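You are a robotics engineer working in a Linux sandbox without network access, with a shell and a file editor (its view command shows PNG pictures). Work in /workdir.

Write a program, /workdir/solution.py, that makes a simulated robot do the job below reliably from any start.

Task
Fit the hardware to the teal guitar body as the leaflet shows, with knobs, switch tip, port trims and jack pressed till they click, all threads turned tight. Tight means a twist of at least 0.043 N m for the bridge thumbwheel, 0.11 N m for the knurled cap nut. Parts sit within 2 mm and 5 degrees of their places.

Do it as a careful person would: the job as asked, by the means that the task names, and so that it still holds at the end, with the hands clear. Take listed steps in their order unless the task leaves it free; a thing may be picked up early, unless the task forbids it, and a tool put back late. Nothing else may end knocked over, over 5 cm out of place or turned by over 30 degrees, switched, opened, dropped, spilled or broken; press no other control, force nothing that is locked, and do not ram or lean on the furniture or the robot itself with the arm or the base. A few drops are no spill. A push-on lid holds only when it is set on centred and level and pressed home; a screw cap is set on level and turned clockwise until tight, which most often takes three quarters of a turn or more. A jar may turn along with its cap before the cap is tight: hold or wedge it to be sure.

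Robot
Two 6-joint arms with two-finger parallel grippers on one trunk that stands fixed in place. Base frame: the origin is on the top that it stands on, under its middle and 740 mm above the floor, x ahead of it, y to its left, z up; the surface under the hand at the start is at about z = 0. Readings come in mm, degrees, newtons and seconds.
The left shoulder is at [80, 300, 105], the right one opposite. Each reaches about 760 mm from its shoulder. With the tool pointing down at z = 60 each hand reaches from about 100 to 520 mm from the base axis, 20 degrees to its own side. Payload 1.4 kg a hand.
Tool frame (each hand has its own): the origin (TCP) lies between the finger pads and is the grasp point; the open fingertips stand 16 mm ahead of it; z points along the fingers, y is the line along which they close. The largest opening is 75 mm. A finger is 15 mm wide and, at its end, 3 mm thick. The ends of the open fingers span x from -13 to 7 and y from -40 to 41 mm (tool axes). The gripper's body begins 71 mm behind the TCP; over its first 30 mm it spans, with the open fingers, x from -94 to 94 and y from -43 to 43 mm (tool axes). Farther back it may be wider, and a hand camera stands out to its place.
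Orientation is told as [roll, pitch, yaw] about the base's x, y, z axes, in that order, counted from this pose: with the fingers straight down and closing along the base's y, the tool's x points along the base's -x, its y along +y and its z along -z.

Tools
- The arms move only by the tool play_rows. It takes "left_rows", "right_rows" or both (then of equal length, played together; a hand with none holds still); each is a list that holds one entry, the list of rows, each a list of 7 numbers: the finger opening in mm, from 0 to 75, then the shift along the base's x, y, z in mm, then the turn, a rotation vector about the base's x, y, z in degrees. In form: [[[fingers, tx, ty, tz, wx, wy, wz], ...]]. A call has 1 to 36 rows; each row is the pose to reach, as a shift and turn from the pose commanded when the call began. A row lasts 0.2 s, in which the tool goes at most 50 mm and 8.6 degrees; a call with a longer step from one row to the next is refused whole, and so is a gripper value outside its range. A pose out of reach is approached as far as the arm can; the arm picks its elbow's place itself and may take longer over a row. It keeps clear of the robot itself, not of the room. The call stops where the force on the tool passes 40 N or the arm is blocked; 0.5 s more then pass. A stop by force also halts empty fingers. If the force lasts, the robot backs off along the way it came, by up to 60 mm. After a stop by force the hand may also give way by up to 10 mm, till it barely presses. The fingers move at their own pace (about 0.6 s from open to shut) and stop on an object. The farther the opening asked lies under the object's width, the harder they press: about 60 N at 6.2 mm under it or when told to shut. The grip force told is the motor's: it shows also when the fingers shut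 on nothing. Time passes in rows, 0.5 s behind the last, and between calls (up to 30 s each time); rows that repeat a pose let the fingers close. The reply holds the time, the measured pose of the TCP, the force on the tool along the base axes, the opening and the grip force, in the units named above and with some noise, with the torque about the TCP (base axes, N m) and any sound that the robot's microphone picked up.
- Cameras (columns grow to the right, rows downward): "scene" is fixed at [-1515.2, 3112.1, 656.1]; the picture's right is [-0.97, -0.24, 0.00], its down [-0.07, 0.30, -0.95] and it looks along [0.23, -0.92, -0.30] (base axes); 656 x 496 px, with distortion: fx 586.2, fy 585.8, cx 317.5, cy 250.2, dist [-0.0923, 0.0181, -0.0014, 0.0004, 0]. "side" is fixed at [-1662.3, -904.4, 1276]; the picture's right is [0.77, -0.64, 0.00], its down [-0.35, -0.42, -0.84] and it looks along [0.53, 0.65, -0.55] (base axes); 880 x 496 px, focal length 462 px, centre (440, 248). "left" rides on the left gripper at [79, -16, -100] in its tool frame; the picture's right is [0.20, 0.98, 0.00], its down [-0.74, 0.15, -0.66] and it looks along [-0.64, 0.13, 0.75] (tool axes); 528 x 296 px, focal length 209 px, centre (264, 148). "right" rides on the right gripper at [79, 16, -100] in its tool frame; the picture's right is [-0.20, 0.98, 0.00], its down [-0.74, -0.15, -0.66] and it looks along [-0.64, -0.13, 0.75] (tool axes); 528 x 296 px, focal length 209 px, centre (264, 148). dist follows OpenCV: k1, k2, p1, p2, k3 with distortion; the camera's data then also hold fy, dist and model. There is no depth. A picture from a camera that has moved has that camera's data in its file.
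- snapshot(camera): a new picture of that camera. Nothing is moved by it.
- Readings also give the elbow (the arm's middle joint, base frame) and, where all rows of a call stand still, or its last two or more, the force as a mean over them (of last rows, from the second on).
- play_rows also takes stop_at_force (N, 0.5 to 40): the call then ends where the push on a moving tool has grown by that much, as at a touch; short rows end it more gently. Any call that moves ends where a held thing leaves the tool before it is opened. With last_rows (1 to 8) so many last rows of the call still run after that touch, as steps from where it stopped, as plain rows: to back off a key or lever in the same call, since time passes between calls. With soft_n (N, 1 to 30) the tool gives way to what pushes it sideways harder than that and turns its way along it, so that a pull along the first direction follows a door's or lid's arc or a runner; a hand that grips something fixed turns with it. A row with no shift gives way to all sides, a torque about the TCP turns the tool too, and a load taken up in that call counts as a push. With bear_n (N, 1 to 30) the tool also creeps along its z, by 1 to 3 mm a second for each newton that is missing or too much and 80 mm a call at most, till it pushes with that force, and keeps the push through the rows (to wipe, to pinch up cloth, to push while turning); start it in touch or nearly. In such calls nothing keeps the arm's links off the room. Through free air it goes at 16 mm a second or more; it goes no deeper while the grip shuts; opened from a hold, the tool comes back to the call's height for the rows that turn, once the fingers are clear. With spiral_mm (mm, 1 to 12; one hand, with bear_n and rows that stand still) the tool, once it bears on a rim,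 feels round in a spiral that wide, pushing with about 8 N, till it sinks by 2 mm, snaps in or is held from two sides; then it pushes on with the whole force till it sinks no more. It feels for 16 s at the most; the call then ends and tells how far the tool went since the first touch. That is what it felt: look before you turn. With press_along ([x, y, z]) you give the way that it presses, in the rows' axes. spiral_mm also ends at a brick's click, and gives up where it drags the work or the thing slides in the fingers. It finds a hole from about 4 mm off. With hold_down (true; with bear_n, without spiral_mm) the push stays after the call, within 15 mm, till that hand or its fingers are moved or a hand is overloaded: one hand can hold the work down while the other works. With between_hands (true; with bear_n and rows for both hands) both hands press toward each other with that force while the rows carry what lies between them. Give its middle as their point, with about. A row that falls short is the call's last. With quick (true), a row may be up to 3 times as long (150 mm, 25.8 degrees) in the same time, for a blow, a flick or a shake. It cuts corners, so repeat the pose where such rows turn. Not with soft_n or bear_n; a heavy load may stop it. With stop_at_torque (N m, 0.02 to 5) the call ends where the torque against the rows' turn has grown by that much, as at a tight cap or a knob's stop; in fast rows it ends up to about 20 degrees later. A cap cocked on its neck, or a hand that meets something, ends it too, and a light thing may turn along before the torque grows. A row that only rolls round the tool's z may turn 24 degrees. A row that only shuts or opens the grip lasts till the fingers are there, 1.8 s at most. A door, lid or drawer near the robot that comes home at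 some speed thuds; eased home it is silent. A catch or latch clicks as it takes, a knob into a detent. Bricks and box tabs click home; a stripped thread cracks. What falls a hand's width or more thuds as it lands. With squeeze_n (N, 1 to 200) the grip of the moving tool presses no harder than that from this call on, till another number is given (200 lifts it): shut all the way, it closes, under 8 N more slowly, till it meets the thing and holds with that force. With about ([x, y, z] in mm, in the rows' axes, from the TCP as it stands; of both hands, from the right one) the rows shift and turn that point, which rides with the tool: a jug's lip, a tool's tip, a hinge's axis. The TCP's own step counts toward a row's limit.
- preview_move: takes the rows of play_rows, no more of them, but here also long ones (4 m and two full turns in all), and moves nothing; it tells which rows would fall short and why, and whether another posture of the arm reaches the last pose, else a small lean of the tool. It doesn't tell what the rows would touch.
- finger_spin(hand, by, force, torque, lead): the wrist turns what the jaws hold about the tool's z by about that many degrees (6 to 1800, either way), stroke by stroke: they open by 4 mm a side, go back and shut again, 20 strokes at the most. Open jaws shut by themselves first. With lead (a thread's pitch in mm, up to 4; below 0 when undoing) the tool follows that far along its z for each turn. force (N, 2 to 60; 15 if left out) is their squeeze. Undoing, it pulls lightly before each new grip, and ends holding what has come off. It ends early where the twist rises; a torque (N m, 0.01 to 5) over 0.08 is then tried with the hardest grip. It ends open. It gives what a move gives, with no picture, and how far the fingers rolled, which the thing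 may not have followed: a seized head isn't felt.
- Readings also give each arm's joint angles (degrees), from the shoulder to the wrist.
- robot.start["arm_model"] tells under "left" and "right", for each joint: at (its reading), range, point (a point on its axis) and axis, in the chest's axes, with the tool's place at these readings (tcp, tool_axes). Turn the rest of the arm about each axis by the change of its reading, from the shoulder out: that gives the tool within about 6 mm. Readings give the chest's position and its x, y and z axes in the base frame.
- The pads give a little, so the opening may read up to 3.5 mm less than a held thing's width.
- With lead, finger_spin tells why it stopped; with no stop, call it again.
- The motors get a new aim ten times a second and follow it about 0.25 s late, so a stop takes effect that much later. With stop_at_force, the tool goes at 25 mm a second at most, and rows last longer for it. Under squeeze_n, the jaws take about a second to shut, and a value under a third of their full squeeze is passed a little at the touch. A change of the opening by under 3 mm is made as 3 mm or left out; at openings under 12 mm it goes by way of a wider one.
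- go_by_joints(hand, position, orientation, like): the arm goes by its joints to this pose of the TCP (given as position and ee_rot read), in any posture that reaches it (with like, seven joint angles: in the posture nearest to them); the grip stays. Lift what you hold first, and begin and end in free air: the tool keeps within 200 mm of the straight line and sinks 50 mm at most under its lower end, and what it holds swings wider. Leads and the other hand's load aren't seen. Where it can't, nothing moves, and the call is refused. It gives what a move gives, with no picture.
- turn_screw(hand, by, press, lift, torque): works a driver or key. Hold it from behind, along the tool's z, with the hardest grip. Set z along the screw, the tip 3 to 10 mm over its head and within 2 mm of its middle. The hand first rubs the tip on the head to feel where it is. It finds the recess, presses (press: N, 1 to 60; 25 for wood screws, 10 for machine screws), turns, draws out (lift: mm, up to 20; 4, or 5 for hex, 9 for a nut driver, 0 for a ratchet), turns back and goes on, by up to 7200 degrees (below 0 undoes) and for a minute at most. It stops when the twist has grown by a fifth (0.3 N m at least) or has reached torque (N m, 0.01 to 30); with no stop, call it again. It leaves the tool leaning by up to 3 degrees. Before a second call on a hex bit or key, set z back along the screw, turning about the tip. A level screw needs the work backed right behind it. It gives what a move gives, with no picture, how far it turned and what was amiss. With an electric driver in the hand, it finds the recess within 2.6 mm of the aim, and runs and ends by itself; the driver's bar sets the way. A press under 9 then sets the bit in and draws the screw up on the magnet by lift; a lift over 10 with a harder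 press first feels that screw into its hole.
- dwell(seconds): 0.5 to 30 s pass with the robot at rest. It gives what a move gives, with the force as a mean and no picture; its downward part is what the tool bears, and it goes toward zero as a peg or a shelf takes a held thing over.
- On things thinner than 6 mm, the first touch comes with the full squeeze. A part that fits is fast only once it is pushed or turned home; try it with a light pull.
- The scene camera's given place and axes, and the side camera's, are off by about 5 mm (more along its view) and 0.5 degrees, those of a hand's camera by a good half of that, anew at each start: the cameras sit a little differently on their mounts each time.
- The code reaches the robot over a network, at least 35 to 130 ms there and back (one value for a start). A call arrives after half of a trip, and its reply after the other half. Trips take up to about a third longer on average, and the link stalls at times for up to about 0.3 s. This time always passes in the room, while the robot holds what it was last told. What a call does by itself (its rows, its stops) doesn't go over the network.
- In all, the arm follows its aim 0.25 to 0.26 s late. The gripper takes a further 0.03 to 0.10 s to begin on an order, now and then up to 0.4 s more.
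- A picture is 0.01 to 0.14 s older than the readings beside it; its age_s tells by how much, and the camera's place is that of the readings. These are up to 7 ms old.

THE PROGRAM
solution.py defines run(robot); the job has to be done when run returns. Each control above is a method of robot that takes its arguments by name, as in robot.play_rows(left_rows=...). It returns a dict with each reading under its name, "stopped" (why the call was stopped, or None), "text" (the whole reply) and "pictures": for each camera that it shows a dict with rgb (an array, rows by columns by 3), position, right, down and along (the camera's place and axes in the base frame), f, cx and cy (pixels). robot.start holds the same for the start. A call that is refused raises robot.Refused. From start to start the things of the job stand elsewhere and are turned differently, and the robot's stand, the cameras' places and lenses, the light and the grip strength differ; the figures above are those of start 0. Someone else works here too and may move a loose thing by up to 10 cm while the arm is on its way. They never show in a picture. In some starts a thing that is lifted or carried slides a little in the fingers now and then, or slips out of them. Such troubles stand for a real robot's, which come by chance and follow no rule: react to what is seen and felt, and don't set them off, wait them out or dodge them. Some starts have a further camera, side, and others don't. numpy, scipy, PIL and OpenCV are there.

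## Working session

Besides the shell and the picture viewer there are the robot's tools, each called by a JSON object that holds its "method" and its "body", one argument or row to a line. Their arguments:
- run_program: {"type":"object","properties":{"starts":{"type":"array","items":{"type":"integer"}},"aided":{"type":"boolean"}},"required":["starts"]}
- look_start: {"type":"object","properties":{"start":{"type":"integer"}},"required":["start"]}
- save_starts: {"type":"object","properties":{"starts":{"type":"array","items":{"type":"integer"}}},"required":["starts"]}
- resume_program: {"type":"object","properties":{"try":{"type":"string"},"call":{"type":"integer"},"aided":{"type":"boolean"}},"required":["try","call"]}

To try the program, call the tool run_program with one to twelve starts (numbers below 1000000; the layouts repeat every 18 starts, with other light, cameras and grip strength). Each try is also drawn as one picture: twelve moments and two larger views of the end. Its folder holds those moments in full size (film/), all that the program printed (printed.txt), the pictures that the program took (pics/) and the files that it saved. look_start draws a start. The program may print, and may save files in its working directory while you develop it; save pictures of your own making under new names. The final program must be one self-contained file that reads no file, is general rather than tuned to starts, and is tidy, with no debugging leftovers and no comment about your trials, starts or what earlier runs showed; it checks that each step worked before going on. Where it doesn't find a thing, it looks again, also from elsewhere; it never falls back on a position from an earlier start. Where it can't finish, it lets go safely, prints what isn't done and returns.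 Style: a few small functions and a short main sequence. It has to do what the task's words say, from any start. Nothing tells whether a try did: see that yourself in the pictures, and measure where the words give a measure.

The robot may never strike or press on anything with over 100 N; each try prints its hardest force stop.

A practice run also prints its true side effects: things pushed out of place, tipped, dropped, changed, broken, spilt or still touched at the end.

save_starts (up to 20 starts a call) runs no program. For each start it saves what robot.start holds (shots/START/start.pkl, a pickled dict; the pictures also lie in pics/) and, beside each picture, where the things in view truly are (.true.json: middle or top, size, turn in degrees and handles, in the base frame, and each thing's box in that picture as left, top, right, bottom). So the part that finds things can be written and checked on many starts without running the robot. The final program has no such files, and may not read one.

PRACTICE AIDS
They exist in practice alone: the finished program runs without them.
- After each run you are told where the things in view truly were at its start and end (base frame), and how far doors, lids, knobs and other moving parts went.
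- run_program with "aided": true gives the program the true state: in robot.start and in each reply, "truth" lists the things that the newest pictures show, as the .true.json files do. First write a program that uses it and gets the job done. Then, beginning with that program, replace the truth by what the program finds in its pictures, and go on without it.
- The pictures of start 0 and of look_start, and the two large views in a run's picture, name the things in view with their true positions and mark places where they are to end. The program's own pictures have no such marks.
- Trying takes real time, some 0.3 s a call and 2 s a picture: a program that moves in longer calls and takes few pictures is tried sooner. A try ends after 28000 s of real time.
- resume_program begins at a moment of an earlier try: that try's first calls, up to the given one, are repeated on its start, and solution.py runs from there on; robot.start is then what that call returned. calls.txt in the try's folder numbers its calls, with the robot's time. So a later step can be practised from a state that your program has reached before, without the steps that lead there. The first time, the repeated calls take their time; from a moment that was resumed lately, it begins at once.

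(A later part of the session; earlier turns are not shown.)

```bash
cd /workdir; wc -l src/*.py; cat src/p1_geo.py src/p2_shapes.py
```

```text
   138 src/p1_geo.py
   189 src/p2_shapes.py
   252 src/p3_vision.py
   145 src/p4_gauge.py
   346 src/p5_scene.py
   285 src/p6_arm.py
   154 src/p7_cell.py
   216 src/p8a_plan.py
   505 src/p8b_skills.py
    37 src/p9_main.py
  2267 total
"""Fits the hardware to the teal guitar body, in the order of the leaflet.

Lengths are in mm, angles in degrees, poses are 4 x 4 matrices. The world frame is the base frame.
Only the hand cameras are used.
"""
import copy
from contextlib import suppress
from dataclasses import dataclass, field, replace
from functools import cache, cached_property

import cv2
import numpy as np
from numpy.linalg import inv
from scipy.linalg import block_diag
from scipy.spatial.transform import Rotation


class Trouble(Exception):
    """A step did not work."""


# ------------------------------------------------------------------------------------ poses

def pose(shift=(0, 0, 0), turn=(0, 0, 0)):
    """The pose of a shift and a rotation vector."""
    T = np.eye(4)
    T[:3, :3] = cv2.Rodrigues(np.radians(np.asarray(turn, float)))[0]
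    T[:3, 3] = shift
    return T


def flat(x=0, y=0, z=0, yaw=0):
    return pose((x, y, z), (0, 0, yaw))


def twist(T):
    """Shift and rotation vector of a pose."""
    return np.concatenate([T[..., :3, 3], Rotation.from_matrix(T[..., :3, :3]).as_rotvec(degrees=True)], -1)


def adjoint(T):
    """The matrix that takes small twists from a pose's own axes to those that it is given in."""
    A = np.zeros(T.shape[:-2] + (6, 6))
    A[..., :3, :3] = A[..., 3:, 3:] = T[..., :3, :3]
    A[..., :3, 3:] = np.radians(np.cross(T[..., :3, 3:], T[..., :3, :3], axis=-2))
    return A


def carry(T, points):
    """Points moved by a pose, or by each of a row of poses."""
    return np.asarray(points, float) @ T[..., :3, :3].swapaxes(-1, -2) + (T[:, None] if T.ndim > 2 else T)[..., :3, 3]


def step_to(A, B):
    """Shift and turn from pose A to pose B, in the axes that both are given in."""
    return np.r_[B[:3, 3] - A[:3, 3], twist(B @ inv(A))[3:]]


def stepped(T, step):
    out = pose(turn=step[3:]) @ T
    out[:3, 3] = T[:3, 3] + step[:3]
    return out


def yaw_of(T):
    return np.degrees(np.arctan2(T[1, 0], T[0, 0]))


def tilt_of(T):
    return np.degrees(np.arccos(np.clip(T[..., 2, 2], -1, 1)))


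def norm(v):
    return np.sqrt(np.einsum('...k,...k', v, v, dtype=float))


def ramp(value, zero, one):
    return np.clip((value - zero) / (one - zero), 0, 1)


def raised_to(points, z):
    return np.concatenate([points, np.full(points.shape[:-1] + (1,), z)], -1)


def grid(*axes):
    return np.stack(np.meshgrid(*axes, indexing='ij'), -1).reshape(-1, len(axes))


# ------------------------------------------------------------------------------------ kinematics

DOWN = pose(turn=(0, 180, 0))
SHOULDERS = {'left': flat(60, 300, 105), 'right': flat(60, -300, 105)}
LOWEST = np.array([-148, -88, -90, -88, -88, -118])
HIGHEST = np.array([148, 118, 175, 88, 88, 118])
LINKS = ((0, 0, 0), (20, 0, 0), (0, 0, 264), (245, 0, 60), (0, 0, -74), (0, 0, 0))
AXES = np.eye(3)[[2, 1, 1, 1, 0, 2]]
UPRIGHT = np.array([0, 0, 90, 90, 0, 0])
STRAIGHT = np.degrees(np.arctan2(60, 245))   # the elbow's angle in the stretched arm
WRIST_TO_TOOL = flat(-44, 0, -166.3) @ DOWN


def chain(joints):
    """Poses of the six links and of the tool, seen from the shoulder, for rows of joint angles."""
    angles = np.radians(np.atleast_2d(joints) - UPRIGHT)
    frames, T = [], np.eye(4)
    for link, axis, angle in zip(LINKS, AXES, angles.T[:, :, None, None]):
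        cross = np.cross(np.eye(3), axis)
        joint = np.tile(pose(link), (len(angle), 1, 1))
        joint[:, :3, :3] += np.sin(angle) * cross + (1 - np.cos(angle)) * cross @ cross
        T = T @ joint
        frames.append(T)
    return frames + [T @ WRIST_TO_TOOL]


def solve_joints(tools):
    """Joint angles for tool poses seen from the shoulder; where the arm is too short, it is stretched."""
    x, y, z, _ = np.moveaxis(tools @ inv(WRIST_TO_TOOL), (-2, -1), (0, 1))
    swing = np.arctan2(y[3], x[3])
    x, y = x * np.cos(swing) + y * np.sin(swing), y * np.cos(swing) - x * np.sin(swing)
    pitch = np.arctan2(x[2], z[2])
    out, up = x[3] + 74 * np.sin(pitch) - 20, z[3] + 74 * np.cos(pitch)
    upper, fore = 264, np.hypot(245, 60)
    bend = np.arccos(np.clip((out ** 2 + up ** 2 - upper ** 2 - fore ** 2) / (2 * upper * fore), -1, 1))
    shoulder = np.arctan2(out, up) - np.arctan2(fore * np.sin(bend), upper + fore * np.cos(bend))
    elbow = bend + np.radians(STRAIGHT)
    return np.degrees(np.stack([swing, shoulder, elbow, pitch + np.pi - shoulder - elbow,
                                -np.arcsin(np.clip(y[2], -1, 1)), np.arctan2(y[0], y[1])], -1))


def room_in(joints):
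    """How far the joints are from their nearest limit; each 2 mm that the arm can still stretch count as a degree."""
    spare = 516 * (1 - np.cos(np.radians(joints[..., 2] - STRAIGHT) / 2))
    return np.minimum(np.minimum(joints - LOWEST, HIGHEST - joints).min(-1), (spare - 1) / 2)


def aimed(place, heading, tilt, bank=0):
    """The tool at a place, leaning by tilt toward heading, where its camera then looks too."""
    return flat(*place, heading) @ pose(turn=(0, -tilt, 0)) @ pose(turn=(bank, 0, 0)) @ DOWN


# ------------------------------------------------------------------------------------ shapes

# An edge's tone: how its inside differs from its outside in log brightness, redness and blueness,
# on the bench and on the teal lacquer.
ANY, LIGHT, DARK, GOLD, WARM, COOL = range(6)
TONES = np.array([[(0, 0, 0), (1, -0.5, 0.5), (-1, -1, 1), (0, 0.3, -0.7), (0, 0.7, 0), (0.3, -1, 1)],
                  [(0, 0, 0), (0.6, 0.7, 0), (-0.6, 0.7, 0), (0, 0.5, -0.5), (0, 0.7, 0), (0.2, 0.8, 0)]])
GLARE = np.array([0.3, -0.6, 0])


@dataclass
class Piece:
    """A convex solid or a flat mark. Its outline in a picture is an edge, unless tone is None."""
    points: np.ndarray
    tone: int
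    solid: bool = True


def block(x, y, half_x, half_y, corner, profile, tone):
    """A box with round corners; profile lists heights, or (height, inset) pairs."""
    rings, arc = [], np.linspace(0, 90, 4 if corner < 4 else 8)
    angles = np.radians(np.concatenate([arc + 90 * k for k in range(4)]))
    signs = np.repeat([(1, 1), (-1, 1), (-1, -1), (1, -1)], len(arc), axis=0)
    for level in profile:
        z, inset = level if isinstance(level, tuple) else (level, 0)
        ring = ((x, y) + signs * (half_x - corner, half_y - corner)
                + (corner - inset) * np.c_[np.cos(angles), np.sin(angles)])
        rings.append(np.c_[ring, np.full(len(ring), z)])
    return Piece(np.vstack(rings), tone, len(profile) > 1)


def drum(x, y, radius, profile, tone):
    return block(x, y, radius, radius, radius, profile, tone)


def shiny(piece):
    """A solid whose sides look like what is around it, so that only its top face makes an edge."""
    return [Piece(piece.points[piece.points[:, 2] == piece.points[:, 2].max()], piece.tone, False), Piece(piece.points, None)]


def poles(z, tone):
    return [drum(x, y, 2.4, [z], tone) for x, y in grid([-9.5, 9.5], range(-25, 26, 10))]


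def trim(radius):
    return [drum(0, 0, radius, [(12, 1.2), 13.3, 13.9, (15, 1)], GOLD), drum(0, 0, radius - 3.2, [(0, 1), 1.5, 12], GOLD),
            drum(0, 0, radius - 5.8, [15], DARK)]


def sunk(shape, level):
    """What shows of a shape that is sunk into a surface at this height."""
    return [Piece(np.maximum(piece.points, (-999, -999, level)), piece.tone, piece.solid)
            for piece in shape if piece.points[:, 2].max() > level]


@dataclass
class Grip:
    """Where the fingertips go on a part at rest, and how wide it is there; heading 0 closes along y."""
    point: tuple
    heading: float
    width: float
    cost: float = 0


@dataclass(eq=False)
class Kind:
    """A sort of thing. It looks the same in so many turns about its z axis."""
    name: str
    shape: list
    turns: int
    grips: list = field(default_factory=list)

    def __post_init__(self):
        self.points = np.vstack([piece.points for piece in self.shape])
        self.height, self.radius = self.points[:, 2].max(), norm(self.points[:, :2]).max()


def end_grips(y, z, width):
    return [Grip((0, end, z), 90, width, OFF_CENTRE) for end in (y, -y)]


ROUND = 24
OFF_CENTRE = 120   # the cost of a grip that only serves to bring a part nearer
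BODY_TOP = 38
CAVITIES = [(0, 0), (0, -84)]
SLOT, JACK_HOLE = (-95.1, 48), (-137.1, 63)
LARGE_PORT, SMALL_PORTS = (108.1, 26), [(116.1, 65.1), (93.1, -18)]
POSTS, STUDS = [(37, 45), (-37, 45)], [(42, 100), (-42, 100)]
SHAFTS, LEVER = [(0, y) for y in (63.4, 32.4, 1.4, -29.6)], (0, -63.5)
OUTLINE = np.array([(129, -182), (110, -195), (-31, -183), (-98, -137), (-151, 6), (-160, 47), (-160, 74),
                    (-153, 103), (-138, 130), (-116, 151), (-92, 163), (-56, 171), (38, 172), (114, 154),
                    (140, 138), (157, 119), (172, 85), (173, 45), (135, -167)])

BODY = Kind('guitar body', [
    *[block(*at, 35.7, 20, 3, [0], WARM) for at in CAVITIES], block(*SLOT, 12.8, 75.6, 5, [0], WARM),
    *[drum(*at, 12.3, [0], WARM) for at in SMALL_PORTS], drum(*LARGE_PORT, 16.3, [0], WARM),
    drum(*JACK_HOLE, 7.6, [0], ANY),
    *[drum(*at, 6.1, [0, 2.2], WARM) for at in POSTS], *[drum(*at, 2.1, [2.2, 20], None) for at in POSTS],
    *[drum(*at, 7.1, [0, 3.3], WARM) for at in STUDS], *[drum(*at, 3, [3.3, 20], None) for at in STUDS],
    Piece(np.array([(*at, z) for at in OUTLINE for z in (-BODY_TOP, -0.1)]), None)], 1)
BOARD = Kind('peg board', [*shiny(block(0, 0, 20, 125, 1, [0, 14], GOLD)), drum(0, 100, 7.5, [14], DARK),
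                           *[drum(0, y, 3, [14, 25], None) for y in range(-100, 100, 40)]], 1)
PICKUP_GRIPS = [Grip((0, 0, 14), 90, 38), Grip((0, 0, 14), 0, 70, 60), *end_grips(14, 14, 38)]
BLACK = Kind('black pickup', [block(0, 0, 19, 34.8, 6, [2, 22.8], DARK), block(0, 0, 19, 35, 1, [0, 2], None),
                              *poles(23.1, LIGHT)], 2, PICKUP_GRIPS)
SILVER = Kind('silver pickup', [*shiny(block(0, 0, 19.1, 35, 4.3, [0, 21.8], LIGHT)), *poles(22, DARK)], 2, PICKUP_GRIPS)
RING = Kind('pickup ring', [block(0, 0, 23, 45.5, 3.3, [7.8], LIGHT), block(0, 0, 19.55, 35.35, 2, [7.8], DARK),
                            *[block(x, 0, 1.7, 43, 1, [0, 7.8], None) for x in (21.3, -21.3)],
                            *[block(0, y, 22, 5.1, 1, [0, 7.8], None) for y in (40.4, -40.4)]], 2,
            [Grip((0, 0, 2), 90, 46), *end_grips(34, 2, 46),
             *[Grip((x, 40.4, 3), heading, 10, OFF_CENTRE) for x, heading in ((0, 0), (0, 180), (11, 0), (-11, 180))]])
TAILPIECE = Kind('tailpiece', [*shiny(block(0, 0, 9, 51, 9, [0, 8], COOL)), block(0, 0, 7.5, 30.5, 1.5, [8, 10.5, (12, 1.4)], None),
                               *[drum(0, y, 3.3, [8], DARK) for y in (42, -42)]], 2,
                 [Grip((0, 0, 2), 90, 18), *end_grips(22, 2, 18)])
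BRIDGE = Kind('bridge', [*[block(0, 0, 6.5, 43.5, 6.5, levels, GOLD) for levels in ([8], [0, 8])],
                         block(0, 0, 3, 29, 1, [8, 12], None), *[drum(0, y, 2.2, [8], DARK) for y in (37, -37)]], 2,
              [Grip((0, 0, 2), 90, 13), *end_grips(24, 2, 13)])
PANEL = Kind('control panel', [
    *shiny(block(0, 0, 17.5, 88, 17.5, [18, 20], COOL)), block(0, 0, 11.8, 74.6, 5, [0, 18], None),
    *[drum(*at, 2.9, [22.5, 33.5, (34.7, 1.2)], GOLD) for at in SHAFTS], *[drum(*at, 5.7, [20, 22.5], DARK) for at in SHAFTS],
    drum(*LEVER, 7.8, [20, 23], DARK), drum(*LEVER, 4.5, [23, 26], ANY), drum(*LEVER, 1.7, [26, 37], None)], 1,
    [Grip((*at, 24), heading, 6, OFF_CENTRE * (at != SHAFTS[2])) for at in SHAFTS[1:] for heading in range(0, 360, 30)])
KNOB = Kind('knob', [drum(0, 0, 9.45, [0, 14.4, (17, 1.2), (17.8, 2.4)], DARK)], ROUND, [Grip((0, 0, 6), 0, 19)])
NUT = Kind('cap nut', [drum(0, 0, 8, [0, 11.7, (13.8, 1)], ANY), drum(0, 0, 7, [13.8], ANY)], ROUND, [Grip((0, 0, 6), 0, 16)])
WHEEL = Kind('thumbwheel', [drum(0, 0, 8.8, [0, 5.5], GOLD), drum(0, 0, 2.7, [5.5], DARK), drum(0, 0, 8.8, [5.5], GOLD)], ROUND,
             [Grip((0, 0, 1), 0, 18)])
TIP = Kind('switch tip', [drum(0, 0, 4.9, [(0, 0.7), 9.6, 13.4, (16.3, 1.2), (17.1, 2.4)], GOLD)], ROUND,
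           [Grip((0, 0, 4), 0, 10)])
JACK = Kind('jack', [drum(0, 0, 7.3, [(0, 0.8), 1.5, 21], ANY), drum(0, 0, 11, [21, 23.5], ANY),
                     drum(0, 0, 7.5, [23.5, 29.5], ANY), drum(0, 0, 2.9, [29.5], DARK)], ROUND, [Grip((0, 0, 18), 0, 22)])
LARGE_TRIM = Kind('large port trim', trim(19.5), ROUND, [Grip((0, 0, 9), 0, 39)])
SMALL_TRIM = Kind('small port trim', trim(15.5), ROUND, [Grip((0, 0, 9), 0, 31)])
PEGS = [(kind, flat(0, y, 20)) for kind, y in zip((WHEEL, WHEEL, NUT, NUT, TIP), range(-100, 100, 40))]
COLOURS = {BOARD: (0.45, 0.24, -0.38), BLACK: (-0.42, 0.04, -0.04), SILVER: (0.35, 0.06, -0.07), RING: (0.2, 0.15, -0.2),
           TAILPIECE: (0.33, 0.05, -0.08), BRIDGE: (0.34, 0.17, -0.5), PANEL: (0.33, 0.04, -0.07), KNOB: (-0.6, 0.11, -0.08),
           NUT: (0.15, 0.1, -0.1), WHEEL: (0.4, 0.2, -0.5), TIP: (0.2, 0.43, -0.75), JACK: (0.1, 0.09, -0.09),
           LARGE_TRIM: (0, 0.15, -0.38), SMALL_TRIM: (0, 0.15, -0.38)}
STOCK = {BOARD: 1, BLACK: 1, SILVER: 1, RING: 2, TAILPIECE: 1, BRIDGE: 1, PANEL: 1, KNOB: 4, JACK: 1,
         LARGE_TRIM: 1, SMALL_TRIM: 2}


@dataclass(eq=False)
class Rest:
    """A way in which a kind of thing lies on the bench, with the grips that it then offers."""
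    kind: Kind
    pose: np.ndarray
    turns: int
    grips: list


UPRIGHTS = {kind: Rest(kind, np.eye(4), kind.turns, kind.grips) for kind in (*STOCK, NUT, WHEEL, TIP)}
LYING_JACK = Rest(JACK, flat(z=9.7) @ pose(turn=(0, 80.5, 0)) @ flat(z=-15), 1,
                  [*[Grip((7.2, 0, 5.5), heading, 22) for heading in (0, 180)],
                   *[Grip((0, 0, 3), heading, 31, OFF_CENTRE) for heading in (90, 270)]])
RESTS = [*UPRIGHTS.values(), LYING_JACK]

# A finger in sections across z; each has its corners on the camera's side and on the far side.
FINGER = np.array([[(5.9, 0, 14.3), (5.9, 3, 14.3), (-6.3, 0, 14.3), (-6.3, 3, 14.3)],
                   [(5.8, 0, -11.2), (5.8, 7.3, -11.2), (-27.4, 0.6, -11.2), (-27.4, 7.3, -11.2)],
                   [(5.8, 3.1, -55), (5.8, 25.5, -55), (-69.6, 3.9, -55), (-69.6, 15, -55)]])
FINGERTIP = 16


def hand_shape(gap):
    """The fingers and the palm, as the hand's camera sees them."""
    finger, root = FINGER + (0, gap / 2, 0), grid([-70, 8], gap / 2 + np.array([3, 29]), [-53, -75])
    return [*[Piece(np.vstack(finger[k:k + 2]) * (1, side, 1), DARK) for side in (1, -1) for k in (0, 1)],
            *[Piece(root * (1, side, 1), None) for side in (1, -1)], Piece(grid([-94, -3], [-62, 62], [-85, -61]), None)]


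@cache
def finger_points(*gaps):
    """Points all over the fingers, at each of these openings."""
    points = []
    for z in (FINGERTIP, 12, 8, 4, 0, -5, -10, -15, -21, -27, -34, -41, -48, -55):
        near, far = np.transpose([np.interp(-z, -FINGER[:, 0, 2], c) for c in FINGER.reshape(3, 12).T]).reshape(2, 2, 3)
        points.append(np.linspace(near, far, 5).reshape(-1, 3) * (1, 1, 0) + (0, 0, z))
    return np.vstack([(np.vstack(points) + (0, gap / 2, 0)) * (1, side, 1) for gap in gaps for side in (1, -1)])


@cache
def palm_points(side):
    """Points all over the gripper's body and its camera, which sits to one side."""
    across = side + np.linspace(-22, 22, 4)
    return np.vstack([grid(np.linspace(-94, 10, 7), np.linspace(-45, 45, 7), [-65, -100]),
                      grid([30, 55], across, [-100]), grid([80, 98], across, [-86]), grid([113], across, [-103, -125]),
                      grid([-80, -44, -8], [-35, 0, 35], [-130, -165, -200])])
```

```bash
cd /workdir; cat src/p3_vision.py src/p4_gauge.py
```

```text
# ------------------------------------------------------------------------------------ pictures

BENCH_HUE, TEAL_HUE, WOOD_HUE = np.array([(0.22, -0.19), (-0.48, -0.04), (0.2, -0.27)])


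def log_colour(rgb):
    """Log brightness, redness and blueness."""
    red, green, blue = np.moveaxis(np.log(np.maximum(rgb, 0) + 6), -1, 0)
    return np.stack([(red + green) / 2, red - green, blue - green], -1)


def sample(image, pixels):
    pixels = (pixels - 0.5).astype(np.float32)
    return cv2.remap(image, pixels[..., 0], pixels[..., 1], cv2.INTER_LINEAR, borderMode=cv2.BORDER_REPLICATE)


def hull_of(pixels):
    return cv2.convexHull(pixels.astype(np.float32))[:, 0]


def within(polygon, pixels, margin):
    """Which pixels lie within margin of a convex polygon."""
    sides = np.roll(polygon, -1, 0) - polygon
    out = np.c_[sides[:, 1], -sides[:, 0]] / np.maximum(norm(sides), 1e-9)[:, None]
    return (pixels @ out.T - (polygon * out).sum(1) < margin).all(1)


def paint(image, pixels, value, margin=0):
    """Fills the convex hull of pixels, and a margin around it."""
    hull = ((hull_of(pixels.clip(-9000, 9000)) - 0.5) * 8).astype(np.int32)
    cv2.fillConvexPoly(image, hull, value, shift=3)
    if margin:
        cv2.polylines(image, [hull], True, value, 2 * margin - 1, shift=3)


def clearness(inside, outside, tones):
    """From 0 to 1: how well a step in log colour passes for an edge of a tone."""
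    contrast = inside - outside
    signed = (contrast * TONES[(outside[..., 1] < -0.2).astype(int), tones]).sum(-1)
    signed = np.where(tones == ANY, 0.7 * norm(contrast * (1, 1.5, 1.2)), signed)
    signed = np.where(tones == GOLD, np.maximum(signed, contrast @ GLARE), signed)
    return np.tanh(np.maximum(signed - 0.02, 0) / 0.14)


def solids_of(model):
    return [carry(T, piece.points) for shape, T in model for piece in shape if piece.solid]


class View:
    """A picture with its camera's pose in the world; hidden marks the pixels to leave out.

    Its methods take models: lists of (shape, pose) pairs, the upper ones first.
    """

    def __init__(self, picture, camera):
        self.camera = camera
        self.f, self.centre = picture['f'], np.array([picture['cx'], picture['cy']])
        rgb = picture['rgb']
        if picture.get('dist') is not None:
            lens, even = (np.array([[self.f, 0, picture['cx']], [0, fy, picture['cy']], [0, 0, 1]])
                          for fy in (picture.get('fy', self.f), self.f))
            rgb = cv2.undistort(rgb, lens, np.array(picture['dist'], float), None, even)
        self.rgb = cv2.GaussianBlur(rgb.astype(np.float32), (0, 0), 0.5)
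        self.size = np.array(rgb.shape[1::-1])
        self.hidden = np.zeros(rgb.shape[:2], np.uint8)
        self.colour, self.cast = log_colour(self.rgb), np.zeros(3)

    def balance(self, cast):
        """Takes out exposure and colour cast, by the bench top and the guitar's lacquer; gives the cast."""
        pixels = grid(np.arange(4, self.size[0], 6), np.arange(4, self.size[1], 6))
        ground = self.on_level(pixels, 20)[:, :2]
        near = (norm(ground - self.camera[:2, 3]) < 400) & (ground[:, 0] > 0) & (ground[:, 0] < 580)
        colours = self.at(self.colour, pixels[near & self.shows(pixels)])
        off = np.vstack([colours - (0, *BENCH_HUE), colours - (0, *TEAL_HUE)])
        for width in (0.2, 0.14, 0.1, 0.07):
            alike = off[norm(off[:, 1:] - cast[1:]) < width]
            if len(alike) > 60:
                cast = np.median(alike, 0)
        self.colour, self.cast = self.colour - np.float32(cast), cast
        return cast

    def project(self, points):
        local = carry(inv(self.camera), points)
        return self.centre + self.f * local[..., :2] / np.maximum(local[..., 2:], 5)

    def depth(self, points):
        return carry(inv(self.camera), points)[..., 2]

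    def on_level(self, pixels, z):
        """The points at height z that pixels show."""
        rays = raised_to((pixels - self.centre) / self.f, 1) @ self.camera[:3, :3].T
        return self.camera[:3, 3] + rays * (z - self.camera[2, 3]) / np.minimum(rays[..., 2:], -1e-3)

    def at(self, image, pixels):
        column, row = np.moveaxis(np.clip(pixels, 0, self.size - 1).astype(int), -1, 0)
        return image[row, column]

    def shows(self, pixels, border=3):
        return ((pixels > border) & (pixels < self.size - border)).all(-1) & (self.at(self.hidden, pixels) == 0)

    def shadow(self, model, margin):
        """The pixels that the solids of a model cover."""
        mask = np.zeros_like(self.hidden)
        for points in solids_of(model):
            if self.depth(points).max() > 5:
                paint(mask, self.project(points), 1, margin)
        return mask

    def behind(self, model, margin=2):
        """A copy of this view that leaves out what a model covers."""
        other = copy.copy(self)
        other.hidden = self.hidden | self.shadow(model, margin)
        return other

    @cached_property
    def bare(self):
        """The pixels that show the bench top: those that look like the bench around them."""
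        colour = cv2.GaussianBlur(self.colour, (0, 0), 0.6)
        off = colour - np.float32((0, *BENCH_HUE))
        bare = (norm(off[..., 1:]) < 0.09) & (off[..., 0] < 0.3) & (off[..., 0] > -1) & (self.hidden == 0)
        for width in (61, 41, 25):
            weight = cv2.erode(bare.astype(np.float32), None)[..., None] + 1e-4
            around = cv2.blur(off * weight, (width, width)) / cv2.blur(weight, (width, width))[..., None]
            around *= cv2.blur(weight, (width, width))[..., None] > 0.02
            odd = off - around
            bare = ((norm(odd[..., 1:] * (1, 0.8)) < 0.075) & (odd[..., 0] < 0.2) & (odd[..., 0] > -0.4)
                    & (norm(off[..., 1:]) < 0.16) & (self.hidden == 0))
        return bare

    def stands_out(self, model, plain):
        """How much less of a plain ground shows in a model's place than in a band around it."""
        inside = self.shadow(model, 0) > self.hidden
        band = self.shadow(model, 5) > self.shadow(model, 2) | self.hidden
        return plain[band].sum() / max(band.sum(), 1) - plain[inside].sum() / max(inside.sum(), 1)

    def teal(self):
        return norm(self.colour[..., 1:] - TEAL_HUE) < 0.25

    def wood(self):
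        return (norm(self.colour[..., 1:] - WOOD_HUE) < 0.11) & (self.colour[..., 0] < 0.8)

    def edges(self, model, spacing=1.6):
        """Points along the visible edges of a model: places, pixels, outward normals and tones."""
        found, nearer = [np.zeros((0, 8))], []
        for shape, T in model:
            eye = carry(inv(T), self.camera[:3, 3])
            for piece in sorted(shape, key=lambda p: (abs(eye[2] - p.points[:, 2].mean()), p.solid)):
                points = carry(T, piece.points)
                if not (piece.solid or eye[2] > piece.points[0, 2]) or self.depth(points).min() < 10:
                    continue
                pixels = self.project(points)
                order = cv2.convexHull(pixels.astype(np.float32), returnPoints=False).ravel()
                box = pixels.min(0), pixels.max(0)
                if len(order) < 3 or (box[0] > self.size).any() or (box[1] < 0).any():
                    continue
                if piece.tone is not None:
                    rows = self.along(points[order], pixels[order], spacing, piece.tone)
                    for hull, least, most in nearer:
                        if (least < box[1]).all() and (most > box[0]).all():
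                            rows = rows[~within(hull, rows[:, 3:5], 1.0)]
                    found.append(rows)
                if piece.solid:
                    nearer.append((pixels[order], *box))
        rows = np.vstack(found)
        rows = rows[self.shows(rows[:, 3:5])]
        return rows[:, :3], rows[:, 3:5], rows[:, 5:7], rows[:, 7].astype(int)

    def along(self, points, pixels, spacing, tone):
        sides = np.roll(pixels, -1, 0) - pixels
        ends = np.r_[0, np.cumsum(norm(sides))]
        at = np.linspace(0, ends[-1], int(np.clip(ends[-1] / spacing, 4, 300)), endpoint=False)
        side = np.searchsorted(ends, at, 'right').clip(1, len(sides)) - 1
        length = np.maximum(norm(sides)[side], 1e-9)[:, None]
        places = points[side] + (np.roll(points, -1, 0) - points)[side] * (at - ends[side])[:, None] / length
        return np.c_[places, self.project(places), sides[side, ::-1] * (1, -1) / length, np.full(len(at), tone)]

    def nearest_edges(self, pixels, normals, tones, reach):
        """For each edge point, how far along its normal the picture's edge lies, and how clear it is."""
        steps = np.arange(-reach - 2, reach + 2.1, 0.5)
        line = pixels[:, None] + steps[:, None] * normals[:, None]
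        aside = 0.6 * normals[:, None, ::-1] * (1, -1)
        profile = (sample(self.rgb, line + aside) + sample(self.rgb, line - aside)) / 2
        slope = norm(profile[:, 5:-3] - profile[:, 3:-5])
        colour = log_colour(profile) - self.cast
        clear = clearness(colour[:, 2:-6], colour[:, 6:-2], tones[:, None])[:, 1:-1]
        before, peak, after = slope[:, :-2], slope[:, 1:-1], slope[:, 2:]
        score = clear * (peak >= np.maximum(before, after)) * np.exp(-0.5 * (steps[5:-5] / reach) ** 2)
        best = np.arange(len(pixels)), score.argmax(1)
        between = 0.25 * (before - after)[best] / np.minimum((before - 2 * peak + after)[best], -1e-6)
        return steps[5:-5][best[1]] + between.clip(-0.3, 0.3), clear[best] * (score[best] > 0)


def moved(move, model):
    return [(shape, move @ T) for shape, T in model]


@dataclass
class Match:
    """move brings a model to where a picture shows it; support is the share of its edges found.

    certainty is the inverse covariance of the camera's pose against the model, in the camera's axes.
    """
    move: np.ndarray
    support: float = 0.0
    count: int = 0
    certainty: np.ndarray = None


def fit(view, model, frame, spread, reaches=(4, 2.5, 1.5, 1.5), start=np.eye(4)):
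    """Fits a model to a picture by its edges, beginning with the move start.

    spread tells how far it may lie off, as shifts along and turns about the axes of frame.
    """
    state, prior = np.r_[twist(inv(frame) @ start @ frame), 0], np.diag(1 / np.r_[spread, 0.15] ** 2)
    for reach in reaches:
        now = frame @ pose(state[:3], state[3:6])
        places, pixels, normals, tones = view.edges(moved(now @ inv(frame), model))
        if len(places) < 5:
            return Match(np.eye(4))
        offsets, clear = view.nearest_edges(pixels, normals, tones, reach)
        local = carry(inv(view.camera), places)
        pull = np.c_[normals, -(normals * local[:, :2]).sum(1) / local[:, 2]] * view.f / local[:, 2:]
        pull = pull @ view.camera[:3, :3].T
        slopes = np.c_[pull @ frame[:3, :3], np.radians(np.cross(places - now[:3, 3], pull) @ frame[:3, :3]),
                       np.ones(len(pull))]
        change = np.zeros(7)
        for width in (reach / 2, reach / 3, reach / 4, reach / 4):
            misses = offsets - state[6] - slopes @ change
            weights = 3 * clear / (1 + (misses / width) ** 2) ** 2
            hold = slopes.T @ (slopes * weights[:, None])
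            change += np.linalg.solve(hold + prior, slopes.T @ (weights * misses) - prior @ (state + change))
        state += change
    certainty = hold[:6, :6] - np.outer(hold[6, :6], hold[6, :6]) / (hold[6, 6] + prior[6, 6])
    lever = adjoint(inv(pose(now[:3, 3] - frame[:3, 3]) @ frame) @ view.camera)
    return Match(frame @ pose(state[:3], state[3:6]) @ inv(frame), np.mean(clear * (abs(misses) < 0.8)), len(places),
                 lever.T @ certainty @ lever)


def slide(view, model, pivot, reach):
    """Slides a model over the picture by up to reach pixels; gives the level move that fits best."""
    _, pixels, normals, tones = view.edges(model, spacing=2.5)
    if len(pixels) < 8:
        return np.eye(4)
    pick = slice(None, None, len(pixels) // 120 + 1)
    shifts = grid(*[np.linspace(-reach, reach, min(2 * reach + 1, 31))] * 2)
    at, out = pixels[pick] + shifts[:, None], 1.1 * normals[pick]
    clear = clearness(sample(view.colour, at - out), sample(view.colour, at + out), tones[pick])
    scores = (clear * view.shows(at)).mean(1) * (1 - 0.1 * (norm(shifts) / reach) ** 2)
    pixel = np.median(pixels, 0)
    return pose(view.on_level(pixel + shifts[scores.argmax()], pivot[2]) - view.on_level(pixel, pivot[2]))


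# ------------------------------------------------------------------------------------ calibration

def gravity_torques(joints):
    """Roughly what the arm's own weight puts on each joint, in N m."""
    frames = chain(joints)
    torques = np.zeros((len(frames[0]), 6))
    for link, mass, centre in ((2, 1.5, (140, 0, 50)), (3, 0.9, (0, 0, -50)), (5, 0.7, (-10, 0, -85))):
        place = frames[link][:, :3] @ np.r_[centre, 1]
        for joint in range(link + 1):
            moment = np.cross(place - frames[joint][:, :3, 3], (0, 0, -0.00981 * mass))
            torques[:, joint] += (moment * (frames[joint][:, :3, :3] @ AXES[joint])).sum(1)
    return torques


def bend_causes(joints, ways):
    """What a joint's error goes with: nothing, its load, the load's sign, its last way and its angle."""
    load, angle = gravity_torques(joints), np.radians(joints - (0, 20, 90, 50, 0, 0))
    return np.stack(np.broadcast_arrays(1, load, np.tanh(load / 0.2), ways, np.sin(angle), np.cos(angle) - 1), 1)


class Gauge:
    """Tells where an arm's tool and camera truly are at given joint readings.

    Six rows of its state weigh the causes of the joints' errors; the last two hold the errors of
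    the shoulder's and of the camera's pose.
    """
    USUAL = np.array([[0] * 6, [0, 0.03, 0.07, 0.05, 0, 0], [0, 0.1, 0, 0.1, 0.15, 0],
                      [-0.07, -0.02, 0, 0, -0.04, -0.04], [0] * 6, [0] * 6, [0, 0, 0, 0, -0.4, 0], [0] * 6])
    SPREAD = np.array([[1, 1.5, 2, 3, 2.5, 3.5], [0.01, 0.04, 0.07, 0.1, 0.4, 0.4], [0.01, 0.1, 0.05, 0.12, 0.15, 0.3],
                       [0.04, 0.03, 0.02, 0.02, 0.05, 0.04], [0.3] * 6, [0.3] * 6,
                       [12, 12, 8, 0.3, 0.4, 0.3], [2, 2, 5, 0.3, 0.3, 0.3]])
    NOISE = np.diag(np.repeat([0.3, 0.08], 3) ** 2)

    def __init__(self, shoulder, mount):
        self.shoulder, self.given_mount = shoulder, mount
        self.state, self.doubt = self.USUAL.copy(), np.diag(self.SPREAD.ravel() ** 2)
        self.sightings, self.finger_sightings = [], []

    @property
    def base(self):
        return self.shoulder @ pose(*self.state[6].reshape(2, 3))

    @property
    def mount(self):
        return self.given_mount @ pose(*self.state[7].reshape(2, 3))

    def bends(self, joints, ways):
        return (bend_causes(joints, ways) * self.state[:6]).sum(1)

    def frames(self, joints, ways=0):
        return self.base @ np.array(chain(joints + self.bends(joints, ways)))

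    def joints_for(self, tools, ways=0):
        """The readings at which the tool truly has these poses."""
        true = np.atleast_2d(solve_joints(inv(self.base) @ tools))
        return true - self.bends(true - self.bends(true - self.state[0], ways), ways)

    def room(self, joints):
        """The limits hold both for the readings and for the true angles."""
        return np.minimum(room_in(joints), room_in(joints + self.state[0]))

    def cameras(self, joints, ways):
        """The camera's poses at rows of readings, and how they move with the state."""
        frames = self.frames(joints, ways)
        cameras = frames[-1] @ self.mount
        swings = np.einsum('jnab,jb->naj', adjoint(inv(cameras) @ frames[:6])[..., 3:], AXES)
        bends = swings[:, :, None] * bend_causes(joints, ways)[:, None]
        return cameras, np.concatenate([bends.reshape(-1, 6, 36), adjoint(inv(cameras) @ self.base),
                                        np.tile(np.eye(6), (len(cameras), 1, 1))], 2)

    def camera_doubt(self, joints):
        """How far the camera may be from where it is reckoned, as a distance and an angle."""
        slopes = self.cameras(joints, 0)[1]
        squares = ((slopes @ self.doubt) * slopes).sum(-1) + np.diag(self.NOISE)
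        return np.sqrt(squares.reshape(-1, 2, 3).max(-1)).T.squeeze()

    def weight(self, match):
        """The square root of a match's certainty, less what the arm cannot repeat."""
        weight = match.certainty @ inv(np.eye(6) + self.NOISE @ match.certainty)
        values, vectors = np.linalg.eigh((weight + weight.T) / 2)
        return (vectors * np.sqrt(values.clip(0))).T

    def equations(self, sightings):
        """For each sighting: its place, its misses, and their slopes by the gauge and the place."""
        if not sightings:
            return []
        places, *rest = zip(*sightings)
        joints, ways, seen, weights = map(np.array, rest)
        cameras, slopes = self.cameras(joints, ways)
        poses = np.array([place.pose for place in places])
        slopes = np.concatenate([slopes, -adjoint(inv(cameras) @ poses)[..., [0, 1, 2, 5]]], 2)
        return list(zip(places, np.einsum('nab,nb->na', weights, twist(inv(poses @ seen) @ cameras)), weights @ slopes))

    def surprise(self, sighting):
        """How far a sighting is from what was expected, in standard deviations."""
        place, misses, slopes = self.equations([sighting])[0]
        spread = slopes @ block_diag(self.doubt, place.doubt) @ slopes.T + np.eye(6)
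        return np.sqrt(misses @ np.linalg.solve(spread, misses))


class Place:
    """The level pose of something that lies still; pictures refine its position and yaw.

    merit tells how sure it is what lies there.
    """
    SPREAD = np.array([40, 40, 0.15, 20])

    def __init__(self, level):
        self.first, self.state, self.doubt = level, np.zeros(4), np.diag(self.SPREAD ** 2)
        self.merit = 0.5

    @property
    def pose(self):
        return self.first @ flat(*self.state)


def adjust(gauges, rounds=2):
    """Fits the gauges and the places to all sightings. Their doubts are reckoned from the first place."""
    places = list(dict.fromkeys(sighting[0] for gauge in gauges for sighting in gauge.sightings))
    parts = [*gauges, *places]
    columns = dict(zip(parts, np.split(np.arange(48 * len(gauges) + 4 * len(places)),
                                       np.cumsum([part.state.size for part in parts]))))
    prior = np.concatenate([part.SPREAD.ravel() for part in parts]) ** -2
    for _ in range(rounds):
        state = np.concatenate([(gauge.state - gauge.USUAL).ravel() for gauge in gauges] + [p.state for p in places])
        hold, pull = np.diag(prior), prior * state
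        for gauge in gauges:
            equations = [(columns[gauge][42:], weight @ twist(inv(mount) @ gauge.mount), weight)
                         for mount, weight in gauge.finger_sightings]
            equations += [(np.r_[columns[gauge], columns[place]], misses, slopes)
                          for place, misses, slopes in gauge.equations(gauge.sightings)]
            for own, misses, slopes in equations:
                trust = 1 / (1 + misses @ misses / 12)
                hold[np.ix_(own, own)] += trust * slopes.T @ slopes
                pull[own] += trust * slopes.T @ misses
        change = np.linalg.solve(hold, pull)
        for part, own in columns.items():
            part.state = part.state - change[own].reshape(part.state.shape)
    for place in places[:1]:
        hold[columns[place], columns[place]] += 100
    doubt = inv(hold)
    for part, own in columns.items():
        part.doubt = doubt[np.ix_(own, own)]
```

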